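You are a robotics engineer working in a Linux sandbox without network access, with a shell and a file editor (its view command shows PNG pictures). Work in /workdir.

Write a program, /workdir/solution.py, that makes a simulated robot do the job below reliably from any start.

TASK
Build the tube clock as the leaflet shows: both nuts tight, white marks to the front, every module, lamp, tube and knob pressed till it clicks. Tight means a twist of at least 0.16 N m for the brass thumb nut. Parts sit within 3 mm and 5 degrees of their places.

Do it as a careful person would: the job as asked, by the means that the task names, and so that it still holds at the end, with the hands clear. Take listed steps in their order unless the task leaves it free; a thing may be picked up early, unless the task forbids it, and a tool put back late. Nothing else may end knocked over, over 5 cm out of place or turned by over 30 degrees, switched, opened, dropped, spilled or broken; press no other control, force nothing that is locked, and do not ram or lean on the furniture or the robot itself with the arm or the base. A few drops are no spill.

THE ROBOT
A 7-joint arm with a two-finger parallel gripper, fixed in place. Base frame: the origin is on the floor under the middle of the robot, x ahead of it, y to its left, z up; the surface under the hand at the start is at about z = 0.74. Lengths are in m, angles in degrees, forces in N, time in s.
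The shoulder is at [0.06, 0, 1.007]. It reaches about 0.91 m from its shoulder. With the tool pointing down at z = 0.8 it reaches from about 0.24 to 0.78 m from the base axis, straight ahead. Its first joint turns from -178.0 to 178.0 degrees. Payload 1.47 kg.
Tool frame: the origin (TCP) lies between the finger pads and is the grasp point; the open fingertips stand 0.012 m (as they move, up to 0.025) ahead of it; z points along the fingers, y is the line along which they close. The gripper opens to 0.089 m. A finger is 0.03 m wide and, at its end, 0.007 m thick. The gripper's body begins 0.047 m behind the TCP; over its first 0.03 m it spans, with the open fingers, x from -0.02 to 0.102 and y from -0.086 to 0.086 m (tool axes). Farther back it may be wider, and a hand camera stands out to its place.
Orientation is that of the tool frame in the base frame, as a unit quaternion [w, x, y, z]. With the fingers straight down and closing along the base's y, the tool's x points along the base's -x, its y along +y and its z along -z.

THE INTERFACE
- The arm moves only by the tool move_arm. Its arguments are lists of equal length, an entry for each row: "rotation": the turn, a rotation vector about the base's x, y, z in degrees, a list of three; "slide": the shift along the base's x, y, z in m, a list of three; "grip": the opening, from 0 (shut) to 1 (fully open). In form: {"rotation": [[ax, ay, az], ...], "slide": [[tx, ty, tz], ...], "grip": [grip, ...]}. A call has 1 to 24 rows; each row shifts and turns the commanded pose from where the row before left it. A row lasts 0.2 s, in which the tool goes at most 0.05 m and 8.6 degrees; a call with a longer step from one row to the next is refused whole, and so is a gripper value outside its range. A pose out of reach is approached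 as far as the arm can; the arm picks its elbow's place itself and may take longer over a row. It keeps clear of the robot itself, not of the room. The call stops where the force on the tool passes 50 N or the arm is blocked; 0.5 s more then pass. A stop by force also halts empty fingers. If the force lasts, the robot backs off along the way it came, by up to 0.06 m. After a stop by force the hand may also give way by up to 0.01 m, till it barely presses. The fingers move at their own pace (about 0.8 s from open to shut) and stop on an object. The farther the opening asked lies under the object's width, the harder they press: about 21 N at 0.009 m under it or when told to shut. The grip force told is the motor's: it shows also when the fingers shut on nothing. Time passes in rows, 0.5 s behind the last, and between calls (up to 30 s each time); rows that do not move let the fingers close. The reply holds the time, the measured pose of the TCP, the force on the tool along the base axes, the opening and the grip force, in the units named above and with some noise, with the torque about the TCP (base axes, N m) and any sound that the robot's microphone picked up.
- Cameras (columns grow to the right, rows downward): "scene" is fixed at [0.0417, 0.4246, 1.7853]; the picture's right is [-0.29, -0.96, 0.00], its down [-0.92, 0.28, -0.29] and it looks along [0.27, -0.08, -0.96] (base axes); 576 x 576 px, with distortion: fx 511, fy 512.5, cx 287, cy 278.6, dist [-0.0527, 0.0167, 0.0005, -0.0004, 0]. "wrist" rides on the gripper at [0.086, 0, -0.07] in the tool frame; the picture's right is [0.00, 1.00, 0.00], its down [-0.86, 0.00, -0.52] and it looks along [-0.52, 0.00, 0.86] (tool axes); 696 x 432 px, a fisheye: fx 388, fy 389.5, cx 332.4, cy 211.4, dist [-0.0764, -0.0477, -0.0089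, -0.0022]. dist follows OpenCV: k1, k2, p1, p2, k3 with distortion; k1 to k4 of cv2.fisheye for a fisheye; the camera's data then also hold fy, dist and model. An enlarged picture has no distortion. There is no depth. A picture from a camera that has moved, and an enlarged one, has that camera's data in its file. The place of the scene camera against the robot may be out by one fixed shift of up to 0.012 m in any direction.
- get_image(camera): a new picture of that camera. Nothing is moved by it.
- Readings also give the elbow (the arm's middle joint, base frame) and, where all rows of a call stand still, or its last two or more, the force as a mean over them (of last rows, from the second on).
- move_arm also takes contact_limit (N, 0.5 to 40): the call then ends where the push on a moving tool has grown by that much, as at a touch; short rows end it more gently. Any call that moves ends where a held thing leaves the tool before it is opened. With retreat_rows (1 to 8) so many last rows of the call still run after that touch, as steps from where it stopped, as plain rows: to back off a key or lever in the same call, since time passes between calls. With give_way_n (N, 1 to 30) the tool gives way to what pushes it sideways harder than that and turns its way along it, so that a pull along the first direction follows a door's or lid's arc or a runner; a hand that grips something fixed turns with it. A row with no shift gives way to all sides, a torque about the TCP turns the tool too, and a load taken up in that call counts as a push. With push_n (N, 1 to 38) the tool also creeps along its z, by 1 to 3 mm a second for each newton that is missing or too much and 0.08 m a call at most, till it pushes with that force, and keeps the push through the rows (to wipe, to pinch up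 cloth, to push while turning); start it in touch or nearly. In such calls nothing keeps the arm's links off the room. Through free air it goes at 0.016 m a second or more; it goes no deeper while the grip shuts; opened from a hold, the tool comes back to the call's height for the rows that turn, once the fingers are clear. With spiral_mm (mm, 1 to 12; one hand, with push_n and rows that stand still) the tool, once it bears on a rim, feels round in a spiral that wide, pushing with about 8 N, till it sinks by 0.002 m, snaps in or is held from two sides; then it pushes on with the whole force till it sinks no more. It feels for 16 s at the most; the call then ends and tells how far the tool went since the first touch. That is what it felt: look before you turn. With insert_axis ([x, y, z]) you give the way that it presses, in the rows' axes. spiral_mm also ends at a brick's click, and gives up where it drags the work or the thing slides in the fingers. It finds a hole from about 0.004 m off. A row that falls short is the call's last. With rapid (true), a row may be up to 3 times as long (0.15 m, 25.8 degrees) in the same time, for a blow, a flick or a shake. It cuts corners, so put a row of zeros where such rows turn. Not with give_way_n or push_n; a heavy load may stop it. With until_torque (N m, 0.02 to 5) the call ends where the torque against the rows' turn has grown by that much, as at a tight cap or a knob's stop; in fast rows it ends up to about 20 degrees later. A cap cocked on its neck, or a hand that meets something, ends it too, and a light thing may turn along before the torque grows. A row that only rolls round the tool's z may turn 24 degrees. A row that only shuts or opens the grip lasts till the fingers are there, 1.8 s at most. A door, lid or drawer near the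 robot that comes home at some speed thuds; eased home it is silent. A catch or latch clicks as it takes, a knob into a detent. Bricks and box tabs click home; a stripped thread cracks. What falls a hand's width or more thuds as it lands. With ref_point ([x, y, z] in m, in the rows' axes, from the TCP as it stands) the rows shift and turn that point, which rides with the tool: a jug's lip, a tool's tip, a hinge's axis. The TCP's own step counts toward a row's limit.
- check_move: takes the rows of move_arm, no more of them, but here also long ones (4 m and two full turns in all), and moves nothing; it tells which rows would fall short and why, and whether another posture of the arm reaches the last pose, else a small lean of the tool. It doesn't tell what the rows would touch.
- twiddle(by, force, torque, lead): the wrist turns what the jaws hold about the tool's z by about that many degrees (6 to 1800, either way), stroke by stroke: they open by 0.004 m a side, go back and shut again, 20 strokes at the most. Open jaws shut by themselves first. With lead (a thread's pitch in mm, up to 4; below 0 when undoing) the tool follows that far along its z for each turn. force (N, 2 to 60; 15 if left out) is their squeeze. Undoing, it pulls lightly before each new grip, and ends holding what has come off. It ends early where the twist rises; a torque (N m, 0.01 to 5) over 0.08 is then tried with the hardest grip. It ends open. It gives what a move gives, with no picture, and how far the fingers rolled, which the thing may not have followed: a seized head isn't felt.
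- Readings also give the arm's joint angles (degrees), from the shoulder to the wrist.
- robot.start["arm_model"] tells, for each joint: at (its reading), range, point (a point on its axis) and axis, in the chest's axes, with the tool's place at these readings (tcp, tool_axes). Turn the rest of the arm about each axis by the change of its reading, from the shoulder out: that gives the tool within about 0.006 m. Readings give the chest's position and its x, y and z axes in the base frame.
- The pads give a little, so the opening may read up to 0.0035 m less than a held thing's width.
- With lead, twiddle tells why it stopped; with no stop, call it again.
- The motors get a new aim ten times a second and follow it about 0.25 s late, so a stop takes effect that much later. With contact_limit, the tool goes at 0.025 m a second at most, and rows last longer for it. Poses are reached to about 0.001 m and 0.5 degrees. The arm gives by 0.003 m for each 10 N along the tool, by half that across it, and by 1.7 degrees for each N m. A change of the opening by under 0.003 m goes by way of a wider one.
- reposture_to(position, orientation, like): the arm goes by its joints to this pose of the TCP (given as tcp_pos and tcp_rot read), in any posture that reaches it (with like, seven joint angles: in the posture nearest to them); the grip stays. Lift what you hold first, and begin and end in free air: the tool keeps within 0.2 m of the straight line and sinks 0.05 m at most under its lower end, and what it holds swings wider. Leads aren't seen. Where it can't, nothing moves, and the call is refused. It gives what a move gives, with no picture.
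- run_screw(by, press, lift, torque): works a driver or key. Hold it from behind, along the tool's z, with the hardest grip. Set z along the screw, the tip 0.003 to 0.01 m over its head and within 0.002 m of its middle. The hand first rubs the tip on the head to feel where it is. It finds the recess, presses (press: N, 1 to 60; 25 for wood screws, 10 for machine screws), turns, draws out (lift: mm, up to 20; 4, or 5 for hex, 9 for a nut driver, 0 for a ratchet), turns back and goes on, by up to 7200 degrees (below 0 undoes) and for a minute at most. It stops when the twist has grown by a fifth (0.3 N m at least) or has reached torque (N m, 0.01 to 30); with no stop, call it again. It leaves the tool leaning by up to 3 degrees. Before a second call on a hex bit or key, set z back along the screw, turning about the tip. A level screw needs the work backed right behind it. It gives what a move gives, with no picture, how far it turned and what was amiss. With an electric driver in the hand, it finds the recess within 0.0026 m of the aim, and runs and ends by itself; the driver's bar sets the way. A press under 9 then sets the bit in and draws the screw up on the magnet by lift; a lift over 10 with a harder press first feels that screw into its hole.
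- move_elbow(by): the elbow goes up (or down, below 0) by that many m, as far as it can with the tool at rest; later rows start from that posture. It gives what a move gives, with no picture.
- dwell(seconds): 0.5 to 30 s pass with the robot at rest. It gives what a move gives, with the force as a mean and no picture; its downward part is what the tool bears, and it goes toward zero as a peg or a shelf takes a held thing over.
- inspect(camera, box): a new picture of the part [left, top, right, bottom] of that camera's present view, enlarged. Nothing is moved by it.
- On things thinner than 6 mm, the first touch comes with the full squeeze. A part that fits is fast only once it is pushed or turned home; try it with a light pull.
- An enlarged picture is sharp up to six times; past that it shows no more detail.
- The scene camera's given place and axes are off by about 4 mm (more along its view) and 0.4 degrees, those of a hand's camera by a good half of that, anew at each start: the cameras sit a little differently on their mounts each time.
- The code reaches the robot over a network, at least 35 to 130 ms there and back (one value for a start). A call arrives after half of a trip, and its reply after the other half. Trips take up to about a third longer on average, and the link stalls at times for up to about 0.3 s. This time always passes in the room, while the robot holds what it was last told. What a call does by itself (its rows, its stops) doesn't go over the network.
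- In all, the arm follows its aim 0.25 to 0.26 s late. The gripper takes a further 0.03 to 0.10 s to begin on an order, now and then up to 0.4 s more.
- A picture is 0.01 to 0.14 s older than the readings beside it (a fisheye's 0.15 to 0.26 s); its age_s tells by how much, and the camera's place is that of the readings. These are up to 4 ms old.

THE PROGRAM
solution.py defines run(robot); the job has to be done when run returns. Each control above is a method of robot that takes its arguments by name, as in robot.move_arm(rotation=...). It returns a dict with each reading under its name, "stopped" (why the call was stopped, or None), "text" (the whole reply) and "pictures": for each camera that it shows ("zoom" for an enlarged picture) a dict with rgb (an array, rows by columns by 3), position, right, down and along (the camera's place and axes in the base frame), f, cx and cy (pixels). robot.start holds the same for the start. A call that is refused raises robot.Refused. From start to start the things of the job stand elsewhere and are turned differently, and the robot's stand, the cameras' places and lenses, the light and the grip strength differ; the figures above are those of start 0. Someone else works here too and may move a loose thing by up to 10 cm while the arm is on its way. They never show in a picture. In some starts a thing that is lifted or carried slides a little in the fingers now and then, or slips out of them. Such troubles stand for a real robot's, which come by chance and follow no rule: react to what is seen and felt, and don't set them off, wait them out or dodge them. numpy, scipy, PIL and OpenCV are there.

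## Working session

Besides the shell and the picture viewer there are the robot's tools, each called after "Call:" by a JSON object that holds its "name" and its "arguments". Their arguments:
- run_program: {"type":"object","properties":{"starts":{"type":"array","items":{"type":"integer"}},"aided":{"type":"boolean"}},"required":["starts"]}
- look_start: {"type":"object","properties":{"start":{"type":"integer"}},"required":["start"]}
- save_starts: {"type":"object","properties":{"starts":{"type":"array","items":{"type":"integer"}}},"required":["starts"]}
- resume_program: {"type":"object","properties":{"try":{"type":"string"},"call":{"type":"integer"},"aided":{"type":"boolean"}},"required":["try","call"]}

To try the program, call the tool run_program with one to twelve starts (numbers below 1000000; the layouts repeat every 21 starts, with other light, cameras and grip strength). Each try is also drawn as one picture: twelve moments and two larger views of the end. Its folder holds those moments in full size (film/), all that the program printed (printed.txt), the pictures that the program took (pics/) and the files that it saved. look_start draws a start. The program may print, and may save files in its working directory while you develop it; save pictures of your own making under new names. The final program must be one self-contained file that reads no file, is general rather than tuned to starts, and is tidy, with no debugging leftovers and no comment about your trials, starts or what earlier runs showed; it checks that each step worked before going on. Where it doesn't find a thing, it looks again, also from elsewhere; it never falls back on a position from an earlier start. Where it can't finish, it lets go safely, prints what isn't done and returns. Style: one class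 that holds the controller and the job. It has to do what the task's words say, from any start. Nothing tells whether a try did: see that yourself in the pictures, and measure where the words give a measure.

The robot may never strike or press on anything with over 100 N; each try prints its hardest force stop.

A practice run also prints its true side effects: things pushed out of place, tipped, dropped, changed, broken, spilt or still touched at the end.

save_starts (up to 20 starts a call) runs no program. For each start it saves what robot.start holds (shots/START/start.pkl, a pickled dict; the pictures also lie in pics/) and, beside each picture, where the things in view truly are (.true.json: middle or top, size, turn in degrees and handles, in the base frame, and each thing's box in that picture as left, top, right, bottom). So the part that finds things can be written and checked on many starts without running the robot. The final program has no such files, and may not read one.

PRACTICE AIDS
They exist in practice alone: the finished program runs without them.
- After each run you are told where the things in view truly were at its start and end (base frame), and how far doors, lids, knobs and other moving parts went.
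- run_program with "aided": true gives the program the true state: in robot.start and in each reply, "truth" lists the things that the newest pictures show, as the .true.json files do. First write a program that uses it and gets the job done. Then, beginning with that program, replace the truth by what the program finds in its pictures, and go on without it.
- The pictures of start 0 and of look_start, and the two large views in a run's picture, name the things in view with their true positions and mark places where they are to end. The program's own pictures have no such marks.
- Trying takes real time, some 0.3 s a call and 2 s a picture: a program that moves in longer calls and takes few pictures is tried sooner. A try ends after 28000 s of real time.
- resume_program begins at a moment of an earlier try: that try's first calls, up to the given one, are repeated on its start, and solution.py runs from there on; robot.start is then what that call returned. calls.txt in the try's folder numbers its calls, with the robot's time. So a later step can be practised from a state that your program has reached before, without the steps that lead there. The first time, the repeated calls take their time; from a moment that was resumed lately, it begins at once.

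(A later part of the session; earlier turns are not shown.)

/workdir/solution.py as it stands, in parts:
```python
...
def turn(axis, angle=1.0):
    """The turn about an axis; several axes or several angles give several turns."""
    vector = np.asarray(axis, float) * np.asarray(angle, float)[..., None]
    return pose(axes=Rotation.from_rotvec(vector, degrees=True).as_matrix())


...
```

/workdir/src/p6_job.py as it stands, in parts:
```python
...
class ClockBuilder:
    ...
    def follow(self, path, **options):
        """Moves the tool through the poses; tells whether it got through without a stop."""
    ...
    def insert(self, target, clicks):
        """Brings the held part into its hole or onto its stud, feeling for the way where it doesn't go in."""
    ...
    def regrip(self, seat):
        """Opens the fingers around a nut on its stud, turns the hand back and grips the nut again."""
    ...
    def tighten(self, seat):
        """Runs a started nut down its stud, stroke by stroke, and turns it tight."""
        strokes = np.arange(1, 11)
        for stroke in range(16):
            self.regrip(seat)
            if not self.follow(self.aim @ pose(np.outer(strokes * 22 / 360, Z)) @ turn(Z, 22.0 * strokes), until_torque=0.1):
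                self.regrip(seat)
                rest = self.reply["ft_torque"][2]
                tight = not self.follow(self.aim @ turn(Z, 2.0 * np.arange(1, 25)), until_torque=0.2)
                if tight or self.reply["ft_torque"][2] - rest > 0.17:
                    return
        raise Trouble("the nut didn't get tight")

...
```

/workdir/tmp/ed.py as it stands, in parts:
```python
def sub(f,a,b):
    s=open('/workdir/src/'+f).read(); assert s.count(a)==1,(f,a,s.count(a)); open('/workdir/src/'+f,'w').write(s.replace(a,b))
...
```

```bash
cd /workdir && sed -n 288,325p src/p6_job.py; cat src/dev_tail.py; cat mk.sh; cat tmp/lg.sh
```

```text
        part = PARTS[thing.kind]
        if part.marked and (tilt_of(thing.T) > 6 or thing.mark < MARKED):
            return None
        spins = [0] if part.keyed else range(0, 360, 15 if part.is_round else 180)
        return self.plan(thing, [seat @ turn(Z, spin) for spin in spins], [0] * len(spins), MOST_LEAN.get(thing.kind, 23))

    def plan_to_rest(self, thing, away=0):
        """The best way to stand a part in a holder or lay it in the open, so many mm away or more, or None."""
        part, places = PARTS[thing.kind], []
        for holder in HOLDERS.get(thing.kind, []):
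            if not part.keyed or headroom(self.ground(thing), part.skin[part.skin[:, 2] > 9, :3] * (1.2, 1.2, 1), holder) > 0:
                far = length((holder - thing.T)[:2, 3]) / 1000 + max(0, length(holder[:2, 3] - self.shoulder()[:2]) - 620) / 50
                places += [(holder @ turn(Z, spin), far) for spin in range(0, 360, 15 if part.is_round else 180)]
        rests = part.rests[np.unique(np.round(tilt_of(part.rests) / 4), return_index=True)[1]] if part.is_round else part.rests
        spots = free_spots(self.relief(thing), self.shoulder(), part.size.max() / 2)
        for spot, rest, yaw in itertools.product(spots, rests, range(0, 360, 15)):
            T, tilt = moved(turn(Z, yaw) @ rest, spot), tilt_of(rest)
            tilt = min(tilt, 180 - tilt) if thing.kind in REVERSIBLE else tilt
            awry = abs(abs(wrap(heading(T[:3, 2]) - self.inward(spot))) - 75) / 60 * (10 < tilt < 170)
            if tilt < tilt_of(thing.T) + 35 and not (part.keyed and tilt < 10):
                places += [(moved(T, drop * Z), 1 + tilt / 20 + 3 * (tilt > 10) + awry + drop / 8)
                           for drop in ((0, 4, 8, 12) if part.size.max() < 30 else (0,))]
        places = [(T, cost + self.rng.random() / 2) for T, cost in places if length((T - thing.T)[:2, 3]) >= away]
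        return self.plan(thing, *zip(*places), 68) if places else None

    def pick(self, thing, views, move):
        """Takes hold of a part, after a last look from just above it."""
        part = PARTS[thing.kind]
        goal = thing.T @ move.grasp
        tips = apply(goal, finger_reach(move.grip.width) * Z)
        above = max(28, apply(thing.T, part.corners)[:, 2].max() + 10 - tips[2]) * way_out(goal)
        self.opening = min(move.grip.width + 2 * move.gap, WIDEST)
        self.travel(moved(goal, above))
        view, others = self.look(middle_of(part, thing.T), part.size.max() + 30, thing), self.others(thing)
        T = refine([view, *views], thing.kind, thing.T, self.ground(thing), others, (2, 1.2, 0.8, 0.5)).T
        if edge_support([view], part, T, others, 0.7) < 0.25:
            self.forget(thing)
            raise Trouble(f"the {thing.kind} is no longer where it was")


# ===== DEV =====
import pickle, time, os, traceback, glob
MAX_TROUBLES = 5
STOP_AFTER = None
np.set_printoptions(precision=1, suppress=True, linewidth=200)
Base = ClockBuilder
def pf(kind, T): return '%s %s tilt %.0f yaw %.0f' % (kind, middle_of(PARTS[kind], T), tilt_of(T), heading(T[:3, 0]))
class ClockBuilder(Base):
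    def __init__(self, robot):
        self.ncall = 0; self.nview = 0; self.logf = open('log.txt', 'a'); self.t0 = time.time()
        if robot.start['clock'] < 1: super().__init__(robot)
        else:
            states = [pickle.load(open(f, 'rb')) for f in glob.glob('/workdir/tmp/resume*.pk')]
            vars(self).update(min(states, key=lambda s: length((s['kit'] @ s['aim'])[:3, 3] - 1000 * np.array(robot.start['tcp_pos'])))); self.robot, self.reply = robot, robot.start
            for t in self.things: vars(t).setdefault('mark', 0)
            self.clutter = np.maximum(clutter_of(FLOOR > TABLE), 50)
            if self.bare is not None:
                if self.bare.ndim == 1: self.bare = np.unpackbits(self.bare)[:FLOOR.size].reshape(FLOOR.shape) > 0
                self.note_clutter()
        self.troubles = 0
    def log(self, *a): print('%4d %5.0f' % (self.ncall, self.reply['clock']), *a, file=self.logf, flush=True)
    def checkpoint(self):
        d = {k: v for k, v in vars(self).items() if k not in ('robot', 'logf', 'reply', 't0', 'clutter')}
        if d['bare'] is not None: d['bare'] = np.packbits(d['bare'])
        pickle.dump(d, open('state_%d.pk' % self.ncall, 'wb'))
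    def call(self, control, **kw):
        self.ncall += 1
        try: return super().call(control, **kw)
        finally:
            r = self.reply; T = self.tool(); opt = {k: v for k, v in kw.items() if k not in ('rotation', 'slide', 'grip', 'insert_axis')}
            extra = {k[:8]: str(v)[:60] for k, v in r.items() if k not in ('stopped', 'text', 'clock', 'tcp_pos', 'tcp_rot', 'wrist_force', 'ft_torque', 'width', 'grip_force', 'joint angles', 'elbow', 'chest position', 'chest axes', 'pictures', 'truth', 'mean force') and not k.startswith('joints allow') and not k.startswith('stop')}
            self.log('   .', control[:6], len(kw.get('slide', [])), opt or '', T[:3, 3], 'lean %.0f' % lean_of(T), 'F', np.array(r['wrist_force']) @ self.kit[:3, :3], 'Mz %.2f' % r['ft_torque'][2], 'w %.1f' % self.width(), 'q', np.round(r['joint angles']).astype(int), (r['stopped'] or '')[:60], extra or '',
                     ('part %s' % self.carried()[:3, 3]) if self.held else '')
    def look(self, point, size, without=None):
        self.ncall += 1; real = self.robot.inspect; got = {}
        class R:
            def inspect(_, **k): got['r'] = real(**k); return got['r']
        keep, self.robot = self.robot, R()
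        try: v = super().look(point, size, without)
        finally: self.robot = keep
        v.name = self.ncall; self.truth = got['r'].get('truth', [])
        pickle.dump(dict(f=v.f, centre=v.centre, distance=v.distance, told=v.told, mount=v.mount, camera=v.camera, width=self.width(), tool=v.hand[0][1], mat=self.mat, kit=self.kit, eye=self.eye, point=point,
                         things=[(t.kind, t.T, t is without) for t in self.things], held=self.held and (self.held.kind, self.carried()), truth=self.truth), open('view_%d.pk' % self.ncall, 'wb'))
        near = sorted(self.truth, key=lambda t: length(apply(inv(self.kit), 1000 * np.array(t['centre'])) - point))[:1] if size < 380 and size != 300 else []
        self.log('  look', np.array(point), size.__round__(), *['TRUE %s %s tilt %s yaw %.0f' % (t['name'][:14], apply(inv(self.kit), 1000 * np.array(t['centre'])), t['tilt'], wrap(t['yaw'] - heading(self.kit[:3, 0]))) for t in near])
        return v
    def locate_clock(self):
        super().locate_clock(); self.log('KIT', self.kit[:3, 3], '%.2f' % heading(self.kit[:3, 0]), 'eye', self.eye[:3, 3], turn_of(self.eye) * 10, 'mat', self.mat * 100); self.checkpoint()
    def add(self, find, views):
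        self.log(' ADD', pf(find.kind, find.T), 'sup %.2f mark %.2f' % (find.support, find.mark)); super().add(find, views)
    def examine(self, thing):
        self.log(' EXAMINE', pf(thing.kind, thing.T)); v = super().examine(thing)
        self.log(' SEEN' if v else ' NOT SEEN', pf(thing.kind, thing.T), 'sup %.2f mark %.2f views %d' % (getattr(thing, 'support', 0), getattr(thing, 'mark', 0), len(v or []))); return v
    def plan(self, thing, *a):
        t = time.process_time(); m = super().plan(thing, *a)
        if m: G = thing.T @ m.grasp; H = m.target @ m.grasp
        self.log(' PLAN %.1fs' % (time.process_time() - t), *(['cost %.2f w %.0f gap %.1f' % (m.cost, m.grip.width, m.gap), 'tip', apply(m.grasp, finger_reach(m.grip.width) * Z), 'lean %.0f -> %.0f cam %.0f -> %.0f' % (lean_of(G), lean_of(H), heading(G[:3, 0]), heading(H[:3, 0])), 'to', pf(thing.kind, m.target)] if m else ['none'])); return m
    def pick(self, thing, *a):
        super().pick(thing, *a); self.log(' PICKED', pf(thing.kind, thing.T))
    def check_hold(self):
        T = self.carried(); tool = self.tool(); super().check_hold(); F = self.carried(); D = inv(tool) @ F @ inv(T) @ tool
        self.log(' HOLD', pf(self.held.kind, T), 'by', (F - T)[:3, 3], turn_of(D), 'grip', self.reply['grip_force'])
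    def sits(self, thing):
        ok = super().sits(thing); self.log(' SITS', ok); return ok
    def attempt(self, thing, seat=None):
        self.checkpoint(); self.log('ATTEMPT', thing.kind, None if seat is None else seat[:3, 3], 'real %.0f' % (time.time() - self.t0)); super().attempt(thing, seat)
        if self.troubles >= MAX_TROUBLES: raise Trouble('dev: too many troubles')
    def recover(self):
        self.troubles += 1; self.log('RECOVER', traceback.format_exc().strip().split('\n')[-1].split('Trouble')[-1]); super().recover()
    def build(self):
        if self.bare is None:
            if self.mat is None: self.locate_clock()
            self.survey()
        if STOP_AFTER == 'survey': return self.checkpoint()
        self.tidy()
        for kind in SEATS: self.install(kind)
        self.checkpoint()
#!/bin/bash
cd /workdir/src; cat p0_math.py p1_shape.py p2_parts.py p2b_hand.py p3_fit.py p4_find.py p4b_kit.py p5_plan.py p6_job.py $1 > ../solution.py; cd ..; python -c "import solution" && wc -l solution.py
#!/bin/bash
# lg.sh run from to [all]
awk -v a=$2 -v b=$3 '$1>=a && $1<=b' /workdir/runs/$1/log.txt | { if [ -z "$4" ]; then grep -v '^ *[0-9]* *[0-9]*    \.' ; else grep -v move_e | { if [ "$4" = q ]; then cat; else sed 's/ q \[[^]]*\]//'; fi; }; fi; } | sed -e 's/stopped in row \([0-9]*\): the force on the tool changed by as much as was asked[^[]* part/TOUCH\1 part/' -e "s/'contact_limit': /cl/" -e 's/  */ /g' | cut -c1-230
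```

Call:
{"name": "resume_program", "arguments": {"try": "021_start0", "call": 242, "aided": true}}

```text
start 0: the program ran to its end; ended at 726 s after 184 calls; force stops 0; side effects: none; picture: runs/022_start0/film.png
truly, at the start (base frame, m): brass spacer middle [0.148, 0.54, 0.759], turned 58.0 degrees; brass spacer middle [0.292, 0.62, 0.759], turned -37.0 degrees; gold fascia middle [0.245, 0.344, 0.768], turned -45.0 degrees; brass thumb nut middle [0.424, 0.17, 0.76], turned -45.0 degrees; brass thumb nut middle [0.467, 0.127, 0.76], turned -45.0 degrees; digit tube middle [0.159, 0.612, 0.793], turned -45.0 degrees; digit tube middle [0.075, 0.61, 0.765], turned 135.0 degrees; digit tube middle [0.067, 0.704, 0.793], turned -95.0 degrees; digit tube middle [0.513, 0.258, 0.793], turned -25.0 degrees; digit tube middle [0.559, 0.212, 0.793], turned -115.0 degrees; digit tube middle [0.605, 0.166, 0.793], turned -45.0 degrees; colon lamp middle [0.018, 0.647, 0.787], turned -45.0 degrees; colon lamp middle [0.548, 0.117, 0.787], turned -45.0 degrees; red power module middle [0.219, 0.679, 0.768], turned -45.0 degrees; blue timer module middle [0.155, 0.742, 0.766], turned 45.0 degrees; yellow receiver module middle [0.581, 0.293, 0.762], turned 163.0 degrees
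truly, at the end (base frame, m): brass spacer middle [0.216, 0.53, 0.783], turned 87.0 degrees; gold fascia middle [0.323, 0.422, 0.792], turned -45.0 degrees; brass thumb nut middle [0.216, 0.53, 0.802], turned -111.0 degrees; brass thumb nut middle [0.467, 0.128, 0.76], turned -45.0 degrees; digit tube middle [0.159, 0.612, 0.793], turned -45.0 degrees; digit tube middle [0.114, 0.659, 0.793], turned -74.0 degrees; digit tube middle [0.067, 0.704, 0.793], turned -95.0 degrees; digit tube middle [0.513, 0.258, 0.793], turned -25.0 degrees; digit tube middle [0.559, 0.212, 0.793], turned -115.0 degrees; digit tube middle [0.605, 0.166, 0.793], turned -45.0 degrees; colon lamp middle [0.018, 0.647, 0.787], turned -45.0 degrees; colon lamp middle [0.548, 0.117, 0.787], turned -45.0 degrees; red power module middle [0.315, 0.516, 0.79], turned -45.0 degrees; blue timer module middle [0.366, 0.465, 0.787], turned -45.0 degrees; cream setting knob middle [0.629, 0.269, 0.761], turned -45.0 degrees; cream setting knob middle [0.65, 0.22, 0.761], turned 105.0 degrees
Not done: nut, lamp, tube, knob.
```

```bash
cd /workdir && grep ' X ' runs/022_start0/log.txt | cut -c1-150 | head -50; tail -n 3 runs/022_start0/log.txt | cut -c1-1200
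```

```text
 194   543 X start [-96.0] 19.3
 195   548 X 0 [0.1, 0.11, 0.07, 0.05] mean 0.083 tool -134.1 
 196   552 X 1 [0.11, 0.08, 0.09, 0.07] mean 0.088 tool -137.2 
 198   556 X 2 [0.15, 0.08, 0.04, 0.02] mean 0.072 tool -140.1 [-100.0]
 199   560 X 3 [0.13, 0.06, 0.02, 0.06] mean 0.068 tool -143.2 
 200   565 X 4 [0.07, 0.05, 0.06, 0.06] mean 0.060 tool -146.2 
 202   569 X 5 [0.06, 0.03, 0.03, 0.05] mean 0.042 tool -149.1 [-101.0]
 203   573 X 6 [0.04, 0.02, 0.01, 0.07] mean 0.035 tool -152.2 
 204   578 X 7 [0.02, -0.09, -0.02, -0.02] mean -0.028 tool -155.0 
 206   582 X 8 [0.03, -0.01, 0.02, -0.05] mean -0.003 tool -158.0 [-101.0]
 207   586 X 9 [0.09, 0.1, 0.06, 0.03] mean 0.070 tool -161.2 
 208   591 X 10 [0.2, 0.1, 0.05, 0.04] mean 0.098 tool -164.1 
 210   595 X 11 [0.19, 0.12, 0.09, 0.06] mean 0.115 tool -167.1 [-105.0]
 211   599 X 12 [0.21, 0.12, 0.09, 0.09] mean 0.127 tool -170.0 
 212   603 X 13 [0.15, 0.07, 0.06, 0.06] mean 0.085 tool -173.2 
 214   608 X 14 [0.13, 0.06, 0.05, 0.08] mean 0.080 tool -176.2 [-107.0]
 215   612 X 15 [0.1, 0.11, 0.07, 0.04] mean 0.080 tool -178.9 
 216   617 X 16 [0.08, 0.1, 0.04, 0.01] mean 0.058 tool 177.9 
 218   621 X 17 [0.11, 0.09, 0.03, -0.02] mean 0.053 tool 174.9 [-107.0]
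 219   626 X 18 [0.1, 0.01, -0.03, 0.06] mean 0.035 tool 172.0 
 220   630 X 19 [0.06, 0.02, 0.08, -0.01] mean 0.037 tool 168.9 
 225   635 X start [-107.0] 21.1
 226   639 X 0 [0.03, 0.05, 0.04, 0.01] mean 0.033 tool -134.5 
 227   643 X 1 [0.1, 0.09, 0.05, 0.07] mean 0.077 tool -137.5 
 229   648 X 2 [0.18, 0.1, 0.08, 0.06] mean 0.105 tool -140.3 [-108.0]
 230   652 X 3 [0.17, 0.08, 0.06, 0.08] mean 0.098 tool -143.2 
 231   656 X 4 [0.2, 0.08, 0.06, 0.1] mean 0.110 tool -146.3 
 233   660 X 5 [0.11, 0.08, 0.08, 0.08] mean 0.088 tool -149.3 [-109.0]
 234   666 X 6 [0.06, 0.04, 0.07, 0.02] mean 0.048 tool -152.3 
 235   670 X 7 [0.1, 0.02, 0.04, 0.06] mean 0.055 tool -155.2 
 237   675 X 8 [0.03, 0.02, 0.03, -0.01] mean 0.018 tool -158.6 [-109.0]
 238   679 X 9 [0.04, 0.05, 0.01, 0.03] mean 0.033 tool -161.4 
 239   683 X 10 [0.0, -0.04, -0.07, -0.01] mean -0.030 tool -164.6 
 241   688 X 11 [0.07, 0.07, 0.06, 0.08] mean 0.070 tool -167.6 [-109.0]
 242   692 X 12 [0.16, 0.03, 0.01, 0.08] mean 0.070 tool -170.7 
 243   696 X 13 [0.19, 0.11, 0.1, 0.1] mean 0.125 tool -173.4 
 245   700 X 14 [0.22, 0.11, 0.05, 0.07] mean 0.113 tool -176.4 [-110.0]
 246   705 X 15 [0.1, 0.12, 0.12, 0.08] mean 0.105 tool -179.5 
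 247   709 X 16 [0.11, 0.03, 0.06, 0.0] mean 0.050 tool 177.8 
 249   714 X 17 [0.11, 0.06, 0.04, 0.05] mean 0.065 tool 174.7 [-111.0]
 250   718 X 18 [0.04, 0.0, 0.02, 0.03] mean 0.022 tool 171.5 
 251   722 X 19 [0.05, 0.03, 0.05, 0.07] mean 0.050 tool 168.7 
chest position: [-0.0, -0.0001, 1.007]
chest axes: [[1.0, 0.0, 0.0], [0.0, 1.0, 0.0], [0.0, 0.0, 1.0]]
 253   726    . move_a 5  [-151.8   -1.1  178.2] lean 0 F [0.4 0.1 0. ] Mz -0.02 w 40.1 q [ 66  17   8 101  -3  62 -48]   
```

```bash
cd /workdir && tmp/lg.sh 021_start0 226 248 q | cut -c1-260 | head -30; sed -n 236,248p runs/021_start0/calls.txt | cut -c1-200; tmp/lg.sh 022_start0 189 200 q | head -20
```

```text
 226 510 . move_a 10 {'until_torque': 0.1} [-153.9 -0.6 69.5] lean 0 F [-2.3 -2.2 0.4] Mz 0.02 w 23.4 q [ 96 28 -25 107 16 48 100] part [-155.6 -0.9 41.1]
 227 510 . move_a 1 [-152.8 0.7 70.1] lean 0 F [-0.9 -0.1 0.6] Mz -0.01 w 34.2 q [ 96 28 -25 107 16 48 100] 
 228 513 . move_a 11 [-152.8 0.8 70.5] lean 0 F [ 0.1 -0.4 1. ] Mz -0.01 w 34.2 q [ 61 26 14 108 -8 47 -104] 
 229 514 . move_a 1 [-152.1 0.1 70. ] lean 0 F [ 1.1 -0.9 0.1] Mz 0.01 w 23.7 q [ 61 26 14 108 -8 47 -104] 
 230 517 . move_a 10 {'until_torque': 0.1} [-153. -0.2 69.2] lean 0 F [-2.3 -1.8 -0.1] Mz -0.05 w 23.7 q [ 95 28 -24 107 15 48 100] part [-154.8 -0.4 40.8]
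 231 518 . move_a 1 [-152. 0.1 69.1] lean 0 F [-0.2 0.5 -0.7] Mz 0.01 w 33.7 q [ 95 28 -24 107 15 48 100] 
 232 521 . move_a 11 [-151. -0.7 69. ] lean 0 F [-0.6 -0.4 0.6] Mz 0.03 w 33.7 q [ 61 26 14 108 -9 47 -104] 
 233 522 . move_a 1 [-151.8 -0. 71. ] lean 0 F [ 0. -0.6 2.2] Mz 0.01 w 23.9 q [ 61 26 14 107 -8 47 -104] 
 234 524 . move_a 10 {'until_torque': 0.1} [-152.9 -0.5 70. ] lean 0 F [-2. -2.1 0.7] Mz 0.03 w 23.9 q [ 95 28 -24 107 15 48 100] part [-154.6 -0.8 41.6]
 235 525 . move_a 1 [-151.3 0.6 70.2] lean 0 F [-0.8 -0.4 -0.7] Mz -0.04 w 33.6 q [ 95 28 -24 107 14 48 100] 
 236 528 . move_a 11 [-152. -0.9 70.5] lean 0 F [-0.1 0.1 0.6] Mz -0.01 w 33.6 q [ 62 26 13 108 -8 47 -105] 
 237 529 . move_a 1 [-152. -0.5 70.8] lean 0 F [-0.4 -0.4 0.2] Mz 0.00 w 23.1 q [ 62 26 13 108 -8 47 -105] 
 238 532 . move_a 10 {'until_torque': 0.1} [-152.2 -0.7 70.2] lean 0 F [-1.4 -2.1 2.2] Mz 0.04 w 23.1 q [ 95 28 -24 108 15 48 100] part [-153.9 -0.8 41.8]
 239 533 . move_a 1 [-151.1 -0.2 69.3] lean 0 F [-0.6 -0.2 0.4] Mz 0.00 w 34.2 q [ 95 28 -24 108 15 48 100] 
 240 536 . move_a 11 [-152.5 0.1 70.1] lean 0 F [-1.1 0.1 0. ] Mz 0.00 w 34.2 q [ 61 26 14 108 -8 47 -105] 
 241 537 . move_a 1 [-152. -0.3 70.1] lean 0 F [ 1.7 -2.7 1.1] Mz 0.01 w 24.2 q [ 61 26 14 108 -8 47 -104] 
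 242 538 . move_a 10 {'until_torque': 0.1} [-152. -0.5 69. ] lean 0 F [-0.3 -0.6 -1. ] Mz -0.02 w 23.3 q [ 68 26 6 108 -3 47 -53] stopped in row 4: the torque grew by the amount asked; the c part [-150.5 -0.8 40.6]
 243 539 . move_a 1 [-152. -0.4 69.1] lean 0 F [ 0.1 -0.3 0. ] Mz 0.02 w 34.5 q [ 68 26 6 108 -3 47 -54] 
 244 540 . move_a 4 [-151.4 -1. 71.9] lean 0 F [-0.2 0.5 -0.5] Mz 0.01 w 34.5 q [ 58 26 17 108 -10 48 -104] 
 245 542 . move_a 1 [-151.8 -0.2 71.7] lean 0 F [-0.3 0.4 -0.1] Mz -0.01 w 23.6 q [ 58 26 17 108 -10 48 -103] 
 246 547 . move_a 24 {'until_torque': 0.2} [-152. -0.5 71.5] lean 0 F [-0.1 0.1 -0.2] Mz -0.02 w 23.0 q [ 65 26 9 108 -6 47 -72] stopped in row 18: the torque grew by the amount asked; the part [-150.2 -0.1 43.1]
 247 548 . move_a 1 [-152. -0.5 71.4] lean 0 F [ 0.1 0.4 -0.2] Mz 0.02 w 37.7 q [ 65 26 9 108 -6 47 -72] 
 248 550 . move_a 5 [-151.3 -1.8 97.9] lean 0 F [-0. 0.3 0.1] Mz 0.01 w 37.7 q [ 65 23 10 107 -5 51 -73] 
236 528.2 s move_arm
237 529.2 s move_arm
238 531.8 s move_arm
239 532.8 s move_arm
240 535.5 s move_arm
241 536.7 s move_arm
242 538.1 s move_arm
243 539.1 s move_arm
244 540.5 s move_arm
245 541.6 s move_arm
246 547.1 s move_arm
247 548.1 s move_arm
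248 549.7 s move_arm
 190 539 . move_a 1 [-151.8 -0.4 69.5] lean 0 F [-0.8 -0.6 -0.5] Mz 0.01 w 34.4 q [ 68 26 6 108 -3 47 -54] 
 191 541 . move_a 4 [-152. -0.9 70.2] lean 0 F [ 0.1 -0.5 0.2] Mz -0.01 w 34.4 q [ 58 27 17 108 -10 48 -104] 
 192 542 . move_a 1 [-152. -0.6 71.9] lean 0 F [-0.6 1.8 0.2] Mz 0.02 w 23.7 q [ 58 26 17 108 -10 48 -104] 
 193 543 . move_a 1 [-152. -0.6 71.9] lean 0 F [0.4 0.2 0.8] Mz 0.05 w 23.7 q [ 58 26 17 108 -10 48 -103] 
 194 543 look [-152. 0. 50.] 60 TRUE brass thumb nu [-152.1 -0. 49. ] tilt 0 yaw -51
 194 543 X start [-96.0] 19.3
 195 544 . move_a 2 [-152. -0.6 71.8] lean 0 F [ 2.2 -2. 4.1] Mz 0.10 w 23.7 q [ 59 26 16 107 -10 48 -101] part [-152.4 -0.3 44.4]
 195 548 X 0 [0.1, 0.11, 0.07, 0.05] mean 0.083 tool -134.1 
 196 549 . move_a 2 [-152. -0.4 71.7] lean 0 F [ 1.6 -1.8 3.5] Mz 0.11 w 23.7 q [ 59 26 16 107 -10 48 -98] part [-152.4 -0.2 44.3]
 196 552 X 1 [0.11, 0.08, 0.09, 0.07] mean 0.088 tool -137.2 
 197 553 . move_a 2 [-152. -0.2 71.5] lean 0 F [ 1.7 -3. 3.9] Mz 0.15 w 24.1 q [ 60 27 15 107 -9 48 -95] part [-152.3 0.1 44.1]
 198 556 look [-152. 0. 50.] 60 TRUE brass thumb nu [-152.1 -0. 49. ] tilt 0 yaw -55
 198 556 X 2 [0.15, 0.08, 0.04, 0.02] mean 0.072 tool -140.1 [-100.0]
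 199 557 . move_a 2 [-151.8 0.3 71.3] lean 0 F [-0.4 1.9 0.8] Mz 0.13 w 24.1 q [ 60 26 15 107 -9 48 -92] part [-152.2 0.5 43.9]
 199 560 X 3 [0.13, 0.06, 0.02, 0.06] mean 0.068 tool -143.2 
 200 562 . move_a 2 [-151.9 -0.1 71.2] lean 0 F [-0.8 1.1 2.7] Mz 0.07 w 24.1 q [ 61 26 14 107 -9 48 -89] part [-152.3 0.3 43.8]
 200 565 X 4 [0.07, 0.05, 0.06, 0.06] mean 0.060 tool -146.2 
```

```bash
cd /workdir && grep -n -i "nut" src/p2_parts.py | head; grep -h "until_torque': 0.2" runs/021_start*/log.txt | cut -c1-260 | head -20; grep -h "until_torque': 0.1" runs/021_start*/log.txt | grep stopped | cut -c1-260 | head -20
```

```text
89:    "nut": part(shape([solid(lathe((12, 6.5), (12, 16)), "brass"), solid(lathe((7, 0), (7, 6.5)), "brass")],
113:    fixture(oblong(346, 127, y=28), 22, "walnut"), fixture(oblong(336, 115, y=28), 24, "pcb", 22), *BOARD.solids,
129:    "spacer": [shift(x, 0, 24) for x in STUD_X], "fascia": [shift(0, 0, 38)], "nut": [shift(x, 0, 42) for x in STUD_X],
 246   547    . move_a 24 {'until_torque': 0.2} [-152.    -0.5   71.5] lean 0 F [-0.1  0.1 -0.2] Mz -0.02 w 23.0 q [ 65  26   9 108  -6  47 -72] stopped in row 18: the torque grew by the amount asked; the   part [-150.2   -0.1   43.1]
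 305   658    . move_a 24 {'until_torque': 0.2} [152.6   0.1  71.1] lean 0 F [ 0.1 -0.7 -1. ] Mz -0.04 w 23.1 q [  29   15   12  124   -4   42 -102] stopped in row 4: the torque grew by the amount asked; the c  part [154.7   0.5  42.6]
 250   544    . move_a 24 {'until_torque': 0.2} [-152.3   -0.6   69.7] lean 0 F [ 0.8 -0.5 -0.4] Mz -0.08 w 23.3 q [ -6  27 -10 106   6  47 -79] stopped in row 19: the torque grew by the amount asked; the   part [-152.    -0.5   41. ]
 309   655    . move_a 24 {'until_torque': 0.2} [151.2  -0.1  70.8] lean 0 F [ 0.1 -1.3  0.6] Mz -0.13 w 23.3 q [ -30   16  -18  124    7   42 -100] stopped in row 9: the torque grew by the amount asked; the c  part [151.8  -0.2  43.6]
 261   595    . move_a 24 {'until_torque': 0.2} [-151.9   -0.1   71.1] lean 0 F [-0.3  0.8  0.2] Mz -0.12 w 22.8 q [ 50  31  19 101 -13  50 -68] stopped in row 18: the torque grew by the amount asked; the   part [-151.3    0.    43.2]
 320   710    . move_a 24 {'until_torque': 0.2} [151.6  -0.3  71.4] lean 0 F [-0.8 -0.3 -0.5] Mz -0.11 w 23.1 q [ 22  25  15 110  -8  46 -70] stopped in row 18: the torque grew by the amount asked; the   part [152.1  -0.5  43. ]
 232   530    . move_a 24 {'until_torque': 0.2} [-151.4    0.1   71.3] lean 0 F [-0.2  0.2 -0.5] Mz -0.06 w 23.0 q [ 50  43  33  87 -26  58 -81] stopped in row 8: the torque grew by the amount asked; the c {'stops so': '1, the hardest at 50 N'} part [-151.9   
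 291   641    . move_a 24 {'until_torque': 0.2} [151.8   0.1  70.7] lean 0 F [0.4 0.1 0.2] Mz -0.11 w 24.1 q [ 18  26  30 112 -18  47 -97] stopped in row 2: the torque grew by the amount asked; the c {'stops so': '1, the hardest at 50 N'} part [151.3  -0.   42
 242   538    . move_a 10 {'until_torque': 0.1} [-152.    -0.5   69. ] lean 0 F [-0.3 -0.6 -1. ] Mz -0.02 w 23.3 q [ 68  26   6 108  -3  47 -53] stopped in row 4: the torque grew by the amount asked; the c  part [-150.5   -0.8   40.6]
 301   652    . move_a 10 {'until_torque': 0.1} [152.7  -0.1  70.7] lean 0 F [-1.1  0.6 -0.6] Mz -0.13 w 23.1 q [ 37  15   3 124  -1  42 -48] stopped in row 4: the torque grew by the amount asked; the c  part [154.1  -1.9  42.2]
 246   533    . move_a 10 {'until_torque': 0.1} [-152.     0.1   70. ] lean 0 F [ 1.9 -1.2  0. ] Mz -0.04 w 23.4 q [ -3  28 -13 106   8  48 -69] stopped in row 4: the torque grew by the amount asked; the c  part [-151.7    0.    41.3]
 305   648    . move_a 10 {'until_torque': 0.1} [152.4  -0.3  69.6] lean 0 F [0.4 0.4 0.4] Mz 0.02 w 23.6 q [-26  16 -22 124   9  41 -71] stopped in row 4: the torque grew by the amount asked; the c  part [152.9  -0.7  42.4]
 257   586    . move_a 10 {'until_torque': 0.1} [-152.3    0.3   69.5] lean 0 F [ 0.2 -0.2  0.2] Mz -0.03 w 23.1 q [ 54  31  15 101 -10  50 -54] stopped in row 4: the torque grew by the amount asked; the c  part [-151.9    0.1   41.6]
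 316   699    . move_a 10 {'until_torque': 0.1} [151.9  -0.2  70.2] lean 0 F [0.9 0.6 0.7] Mz 0.02 w 23.2 q [ 24  24  12 110  -7  46 -62] stopped in row 4: the torque grew by the amount asked; the c  part [152.3  -0.5  41.8]
 228   522    . move_a 10 {'until_torque': 0.1} [-152.3    0.3   69.6] lean 0 F [-1.8  1.4  0.9] Mz -0.05 w 23.5 q [ 56  41  26  87 -20  56 -46] stopped in row 4: the torque grew by the amount asked; the c {'stops so': '1, the hardest at 50 N'} part [-152.9   
 287   636    . move_a 10 {'until_torque': 0.1} [152.1  -0.   69.5] lean 0 F [ 1.1  0.4 -0.5] Mz 0.00 w 23.1 q [ 26  24  21 112 -12  46 -52] stopped in row 4: the torque grew by the amount asked; the c {'stops so': '1, the hardest at 50 N'} part [151.6   0.3  
```

```bash
cd /workdir && cat > tmp/e11.py <<'EOF'
import sys; sys.path.insert(0,'/workdir/tmp')
from ed import *
f='p6_job.py'
sub(f,'''                self.regrip(seat)
                rest = self.reply["ft_torque"][2]
                tight = not self.follow(self.aim @ turn(Z, 2.0 * np.arange(1, 25)), until_torque=0.2)
                if tight or self.reply["ft_torque"][2] - rest > 0.17:
                    return
''','''                for torque in (0.26, 0.21, 0.18):
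                    self.regrip(seat)
                    self.follow(self.aim @ turn(Z, 2.7 * np.arange(1, 25)), until_torque=torque)
                    if "torque" in str(self.reply["stopped"]):
                        return
''')
EOF
cat tmp/ed.py; python tmp/e11.py && rm -f tmp/resume*.pk && ./mk.sh dev_tail.py && grep -n "0.26, 0.21" solution.py
```

```text
def sub(f,a,b):
    s=open('/workdir/src/'+f).read(); assert s.count(a)==1,(f,a,s.count(a)); open('/workdir/src/'+f,'w').write(s.replace(a,b))
def span(f,a,b,new):
    s=open('/workdir/src/'+f).read(); assert s.count(a)==1,(f,a,s.count(a)); i=s.index(a); j=s.index(b,i+1) if b else len(s)
    open('/workdir/src/'+f,'w').write(s[:i]+new+s[j:])
1775 solution.py
1513:                for torque in (0.26, 0.21, 0.18):
```

Call:
{"name": "run_program", "arguments": {"starts": [2,5,6,7,8], "aided": true}}

```text
start 2: the program ran to its end; ended at 1088 s after 519 calls; force stops 0; side effects: none; picture: runs/023_start2/film.png
truly, at the start (base frame, m): brass spacer middle [0.324, 0.584, 0.759], turned 1.0 degrees; brass spacer middle [0.161, 0.618, 0.759], turned -174.0 degrees; gold fascia middle [0.135, 0.302, 0.752], turned 136.0 degrees; brass thumb nut middle [0.334, 0.163, 0.76], turned -155.0 degrees; brass thumb nut middle [0.38, 0.137, 0.76], turned 20.0 degrees; digit tube middle [0.088, 0.612, 0.793], turned -45.0 degrees; digit tube middle [0.042, 0.658, 0.793], turned -10.0 degrees; digit tube middle [-0.004, 0.704, 0.793], turned -95.0 degrees; digit tube middle [0.442, 0.258, 0.793], turned -25.0 degrees; digit tube middle [0.488, 0.212, 0.793], turned -115.0 degrees; digit tube middle [0.534, 0.166, 0.793], turned -45.0 degrees; colon lamp middle [-0.053, 0.647, 0.787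], turned -45.0 degrees; colon lamp middle [0.477, 0.117, 0.787], turned -45.0 degrees; red power module middle [0.148, 0.679, 0.768], turned -45.0 degrees; blue timer module middle [0.085, 0.742, 0.766], turned 45.0 degrees; yellow receiver module middle [0.509, 0.318, 0.767], turned -45.0 degrees
truly, at the end (base frame, m): gold fascia middle [0.253, 0.423, 0.792], turned 135.0 degrees; brass thumb nut middle [0.145, 0.53, 0.802], turned 144.0 degrees; brass thumb nut middle [0.36, 0.315, 0.802], turned -44.0 degrees; digit tube middle [0.265, 0.409, 0.817], turned -45.0 degrees; digit tube middle [0.307, 0.367, 0.817], turned -44.0 degrees; digit tube middle [0.333, 0.342, 0.817], turned -45.0 degrees; digit tube middle [0.171, 0.503, 0.817], turned -45.0 degrees; digit tube middle [0.197, 0.477, 0.817], turned -45.0 degrees; digit tube middle [0.239, 0.435, 0.817], turned -45.0 degrees; colon lamp middle [0.286, 0.388, 0.811], turned -43.0 degrees; colon lamp middle [0.218, 0.456, 0.811], turned -45.0 degrees; red power module middle [0.243, 0.516, 0.79], turned -44.0 degrees; blue timer module middle [0.294, 0.465, 0.787], turned -46.0 degrees; yellow receiver module middle [0.346, 0.414, 0.788], turned -45.0 degrees; cream setting knob middle [0.392, 0.367, 0.797], turned -32.0 degrees; cream setting knob middle [0.197, 0.562, 0.797], turned 7.0 degrees
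Trying again: the knob is no longer where it was.
The clock is built.

start 5: the program ran to its end; ended at 1970 s after 450 calls; force stops 0; side effects: none; picture: runs/023_start5/film.png
truly, at the start (base frame, m): brass spacer middle [0.235, 0.494, 0.759], turned 129.0 degrees; brass spacer middle [0.268, 0.732, 0.759], turned -87.0 degrees; gold fascia middle [0.316, 0.344, 0.768], turned -45.0 degrees; brass thumb nut middle [0.495, 0.17, 0.76], turned -45.0 degrees; brass thumb nut middle [0.535, 0.112, 0.76], turned 133.0 degrees; digit tube middle [0.23, 0.612, 0.793], turned -45.0 degrees; digit tube middle [0.184, 0.658, 0.793], turned -10.0 degrees; digit tube middle [0.138, 0.704, 0.793], turned -95.0 degrees; digit tube middle [0.583, 0.258, 0.793], turned -25.0 degrees; digit tube middle [0.629, 0.212, 0.793], turned -115.0 degrees; digit tube middle [0.675, 0.166, 0.793], turned -45.0 degrees; colon lamp middle [0.088, 0.647, 0.787], turned -45.0 degrees; colon lamp middle [0.619, 0.117, 0.787], turned -45.0 degrees; red power module middle [0.29, 0.679, 0.768], turned -45.0 degrees; blue timer module middle [0.226, 0.742, 0.766], turned 45.0 degrees; yellow receiver module middle [0.651, 0.318, 0.767], turned -45.0 degrees
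truly, at the end (base frame, m): brass spacer middle [0.235, 0.494, 0.759], turned 129.0 degrees; brass spacer middle [0.268, 0.732, 0.759], turned -87.0 degrees; gold fascia middle [0.316, 0.344, 0.768], turned -45.0 degrees; brass thumb nut middle [0.495, 0.17, 0.76], turned -45.0 degrees; brass thumb nut middle [0.535, 0.112, 0.76], turned 133.0 degrees; digit tube middle [0.23, 0.612, 0.793], turned -45.0 degrees; digit tube middle [0.184, 0.658, 0.793], turned -10.0 degrees; digit tube middle [0.138, 0.704, 0.793], turned -95.0 degrees; digit tube middle [0.583, 0.258, 0.793], turned -25.0 degrees; digit tube middle [0.629, 0.212, 0.793], turned -115.0 degrees; digit tube middle [0.675, 0.166, 0.793], turned -45.0 degrees; colon lamp middle [0.088, 0.647, 0.787], turned -45.0 degrees; colon lamp middle [0.619, 0.117, 0.787], turned -45.0 degrees; red power module middle [0.29, 0.679, 0.768], turned -45.0 degrees; blue timer module middle [0.226, 0.742, 0.766], turned 45.0 degrees; yellow receiver module middle [0.651, 0.318, 0.767], turned -45.0 degrees
Giving up: a red module couldn't be found.
Not done: red module, blue module, yellow module, spacer, fascia, nut, lamp, tube, knob.

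start 6: the program ran to its end; ended at 1763 s after 757 calls; force stops 0; side effects: none; picture: runs/023_start6/film.png
truly, at the start (base frame, m): brass spacer middle [0.04, 0.448, 0.759], turned 153.0 degrees; brass spacer middle [-0.033, 0.453, 0.747], turned -34.0 degrees; gold fascia middle [0.21, 0.309, 0.768], turned -45.0 degrees; brass thumb nut middle [0.371, 0.125, 0.76], turned -100.0 degrees; brass thumb nut middle [0.431, 0.092, 0.76], turned -45.0 degrees; digit tube middle [0.124, 0.576, 0.793], turned -45.0 degrees; digit tube middle [0.078, 0.622, 0.793], turned -10.0 degrees; digit tube middle [0.032, 0.668, 0.793], turned -95.0 degrees; digit tube middle [0.519, 0.259, 0.776], turned -27.0 degrees; digit tube middle [0.523, 0.177, 0.793], turned -115.0 degrees; digit tube middle [0.569, 0.131, 0.793], turned -45.0 degrees; colon lamp middle [-0.018, 0.612, 0.787], turned -45.0 degrees; colon lamp middle [0.513, 0.081, 0.787], turned -45.0 degrees; red power module middle [0.184, 0.644, 0.768], turned -45.0 degrees; blue timer module middle [0.12, 0.707, 0.766], turned 45.0 degrees; yellow receiver module middle [0.545, 0.283, 0.767], turned -45.0 degrees
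truly, at the end (base frame, m): gold fascia middle [0.287, 0.387, 0.792], turned -45.0 degrees; brass thumb nut middle [0.181, 0.494, 0.802], turned -170.0 degrees; brass thumb nut middle [0.395, 0.279, 0.802], turned -140.0 degrees; digit tube middle [0.301, 0.374, 0.817], turned -46.0 degrees; digit tube middle [0.343, 0.331, 0.817], turned -45.0 degrees; digit tube middle [0.368, 0.306, 0.817], turned -44.0 degrees; digit tube middle [0.233, 0.442, 0.817], turned -45.0 degrees; digit tube middle [0.207, 0.467, 0.817], turned -44.0 degrees; digit tube middle [0.275, 0.399, 0.817], turned -44.0 degrees; colon lamp middle [0.322, 0.353, 0.811], turned -45.0 degrees; colon lamp middle [0.254, 0.421, 0.811], turned -44.0 degrees; red power module middle [0.279, 0.48, 0.79], turned -45.0 degrees; blue timer module middle [0.33, 0.429, 0.787], turned -45.0 degrees; yellow receiver module middle [0.381, 0.378, 0.788], turned -44.0 degrees; cream setting knob middle [0.233, 0.527, 0.797], turned 30.0 degrees; cream setting knob middle [0.428, 0.331, 0.797], turned 122.0 degrees
Trying again: the tube didn't go in.
Trying again: the tube didn't go in.
The clock is built.

start 7: the program ran to its end; ended at 2494 s after 625 calls; force stops 0; side effects: none; picture: runs/023_start7/film.png
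truly, at the start (base frame, m): brass spacer middle [0.423, 0.594, 0.759], turned 108.0 degrees; brass spacer middle [0.278, 0.778, 0.759], turned -19.0 degrees; gold fascia middle [0.281, 0.38, 0.768], turned -45.0 degrees; brass thumb nut middle [0.46, 0.205, 0.76], turned -45.0 degrees; brass thumb nut middle [0.513, 0.176, 0.76], turned 81.0 degrees; digit tube middle [0.194, 0.647, 0.793], turned -45.0 degrees; digit tube middle [0.148, 0.693, 0.793], turned -10.0 degrees; digit tube middle [0.102, 0.739, 0.793], turned -95.0 degrees; digit tube middle [0.548, 0.294, 0.793], turned -25.0 degrees; digit tube middle [0.594, 0.248, 0.793], turned -115.0 degrees; digit tube middle [0.64, 0.202, 0.793], turned -45.0 degrees; colon lamp middle [0.053, 0.682, 0.787], turned -45.0 degrees; colon lamp middle [0.583, 0.152, 0.787], turned -45.0 degrees; red power module middle [0.28, 0.714, 0.763], turned -46.0 degrees; blue timer module middle [0.191, 0.778, 0.766], turned 45.0 degrees; yellow receiver module middle [0.615, 0.354, 0.767], turned -45.0 degrees
truly, at the end (base frame, m): brass spacer middle [0.423, 0.594, 0.759], turned 108.0 degrees; brass spacer middle [0.278, 0.778, 0.759], turned -19.0 degrees; gold fascia middle [0.281, 0.38, 0.768], turned -45.0 degrees; brass thumb nut middle [0.46, 0.205, 0.76], turned -45.0 degrees; brass thumb nut middle [0.513, 0.176, 0.76], turned 81.0 degrees; digit tube middle [0.194, 0.647, 0.793], turned -45.0 degrees; digit tube middle [0.148, 0.693, 0.793], turned -10.0 degrees; digit tube middle [0.102, 0.739, 0.793], turned -95.0 degrees; digit tube middle [0.548, 0.294, 0.793], turned -25.0 degrees; digit tube middle [0.594, 0.248, 0.793], turned -115.0 degrees; digit tube middle [0.64, 0.202, 0.793], turned -45.0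 degrees; colon lamp middle [0.053, 0.682, 0.787], turned -45.0 degrees; colon lamp middle [0.583, 0.152, 0.787], turned -45.0 degrees; red power module middle [0.349, 0.55, 0.797], turned -46.0 degrees; blue timer module middle [0.401, 0.499, 0.793], turned -45.0 degrees; yellow receiver module middle [0.615, 0.354, 0.767], turned -45.0 degrees
Giving up: a yellow module couldn't be found.
Not done: yellow module, spacer, fascia, nut, lamp, tube, knob.

start 8: the program ran to its end; ended at 9795 s after 2238 calls; force stops 0; side effects: none; picture: runs/023_start8/film.png
truly, at the start (base frame, m): brass spacer middle [0.089, 0.416, 0.747], turned -170.0 degrees; brass spacer middle [-0.006, 0.641, 0.747], turned 94.0 degrees; gold fascia middle [0.281, 0.309, 0.768], turned -45.0 degrees; brass thumb nut middle [0.46, 0.134, 0.76], turned -45.0 degrees; brass thumb nut middle [0.502, 0.092, 0.76], turned -45.0 degrees; digit tube middle [0.194, 0.576, 0.793], turned -45.0 degrees; digit tube middle [0.148, 0.622, 0.793], turned -10.0 degrees; digit tube middle [0.102, 0.668, 0.793], turned -95.0 degrees; digit tube middle [0.548, 0.223, 0.793], turned -25.0 degrees; digit tube middle [0.621, 0.239, 0.765], turned 135.0 degrees; digit tube middle [0.642, 0.199, 0.765], turned 149.0 degrees; colon lamp middle [0.053, 0.612, 0.787], turned -45.0 degrees; colon lamp middle [0.583, 0.081, 0.787], turned -45.0 degrees; red power module middle [0.254, 0.644, 0.768], turned -45.0 degrees; blue timer module middle [0.191, 0.707, 0.766], turned 45.0 degrees; yellow receiver module middle [0.615, 0.283, 0.767], turned -45.0 degrees
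truly, at the end (base frame, m): brass spacer middle [0.089, 0.416, 0.747], turned -170.0 degrees; brass spacer middle [-0.006, 0.641, 0.747], turned 94.0 degrees; gold fascia middle [0.281, 0.309, 0.768], turned -45.0 degrees; brass thumb nut middle [0.46, 0.134, 0.76], turned -45.0 degrees; brass thumb nut middle [0.502, 0.092, 0.76], turned -45.0 degrees; digit tube middle [0.194, 0.576, 0.793], turned -45.0 degrees; digit tube middle [0.148, 0.622, 0.793], turned -10.0 degrees; digit tube middle [0.102, 0.668, 0.793], turned -95.0 degrees; digit tube middle [0.548, 0.223, 0.793], turned -25.0 degrees; digit tube middle [0.621, 0.239, 0.765], turned 135.0 degrees; digit tube middle [0.642, 0.199, 0.765], turned 149.0 degrees; colon lamp middle [0.053, 0.612, 0.787], turned -45.0 degrees; colon lamp middle [0.583, 0.081, 0.787], turned -45.0 degrees; red power module middle [0.254, 0.644, 0.768], turned -45.0 degrees; blue timer module middle [0.191, 0.707, 0.766], turned 45.0 degrees; yellow receiver module middle [0.615, 0.283, 0.767], turned -45.0 degrees
Trying again: the tube is no longer where it was.
Trying again: the tube is no longer where it was.
Trying again: the tube is no longer where it was.
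Trying again: the tube is no longer where it was.
Trying again: the tube isn't where it was.
Giving up: dev: too many troubles.
Not done: red module, blue module, yellow module, spacer, fascia, nut, lamp, tube, knob.
```

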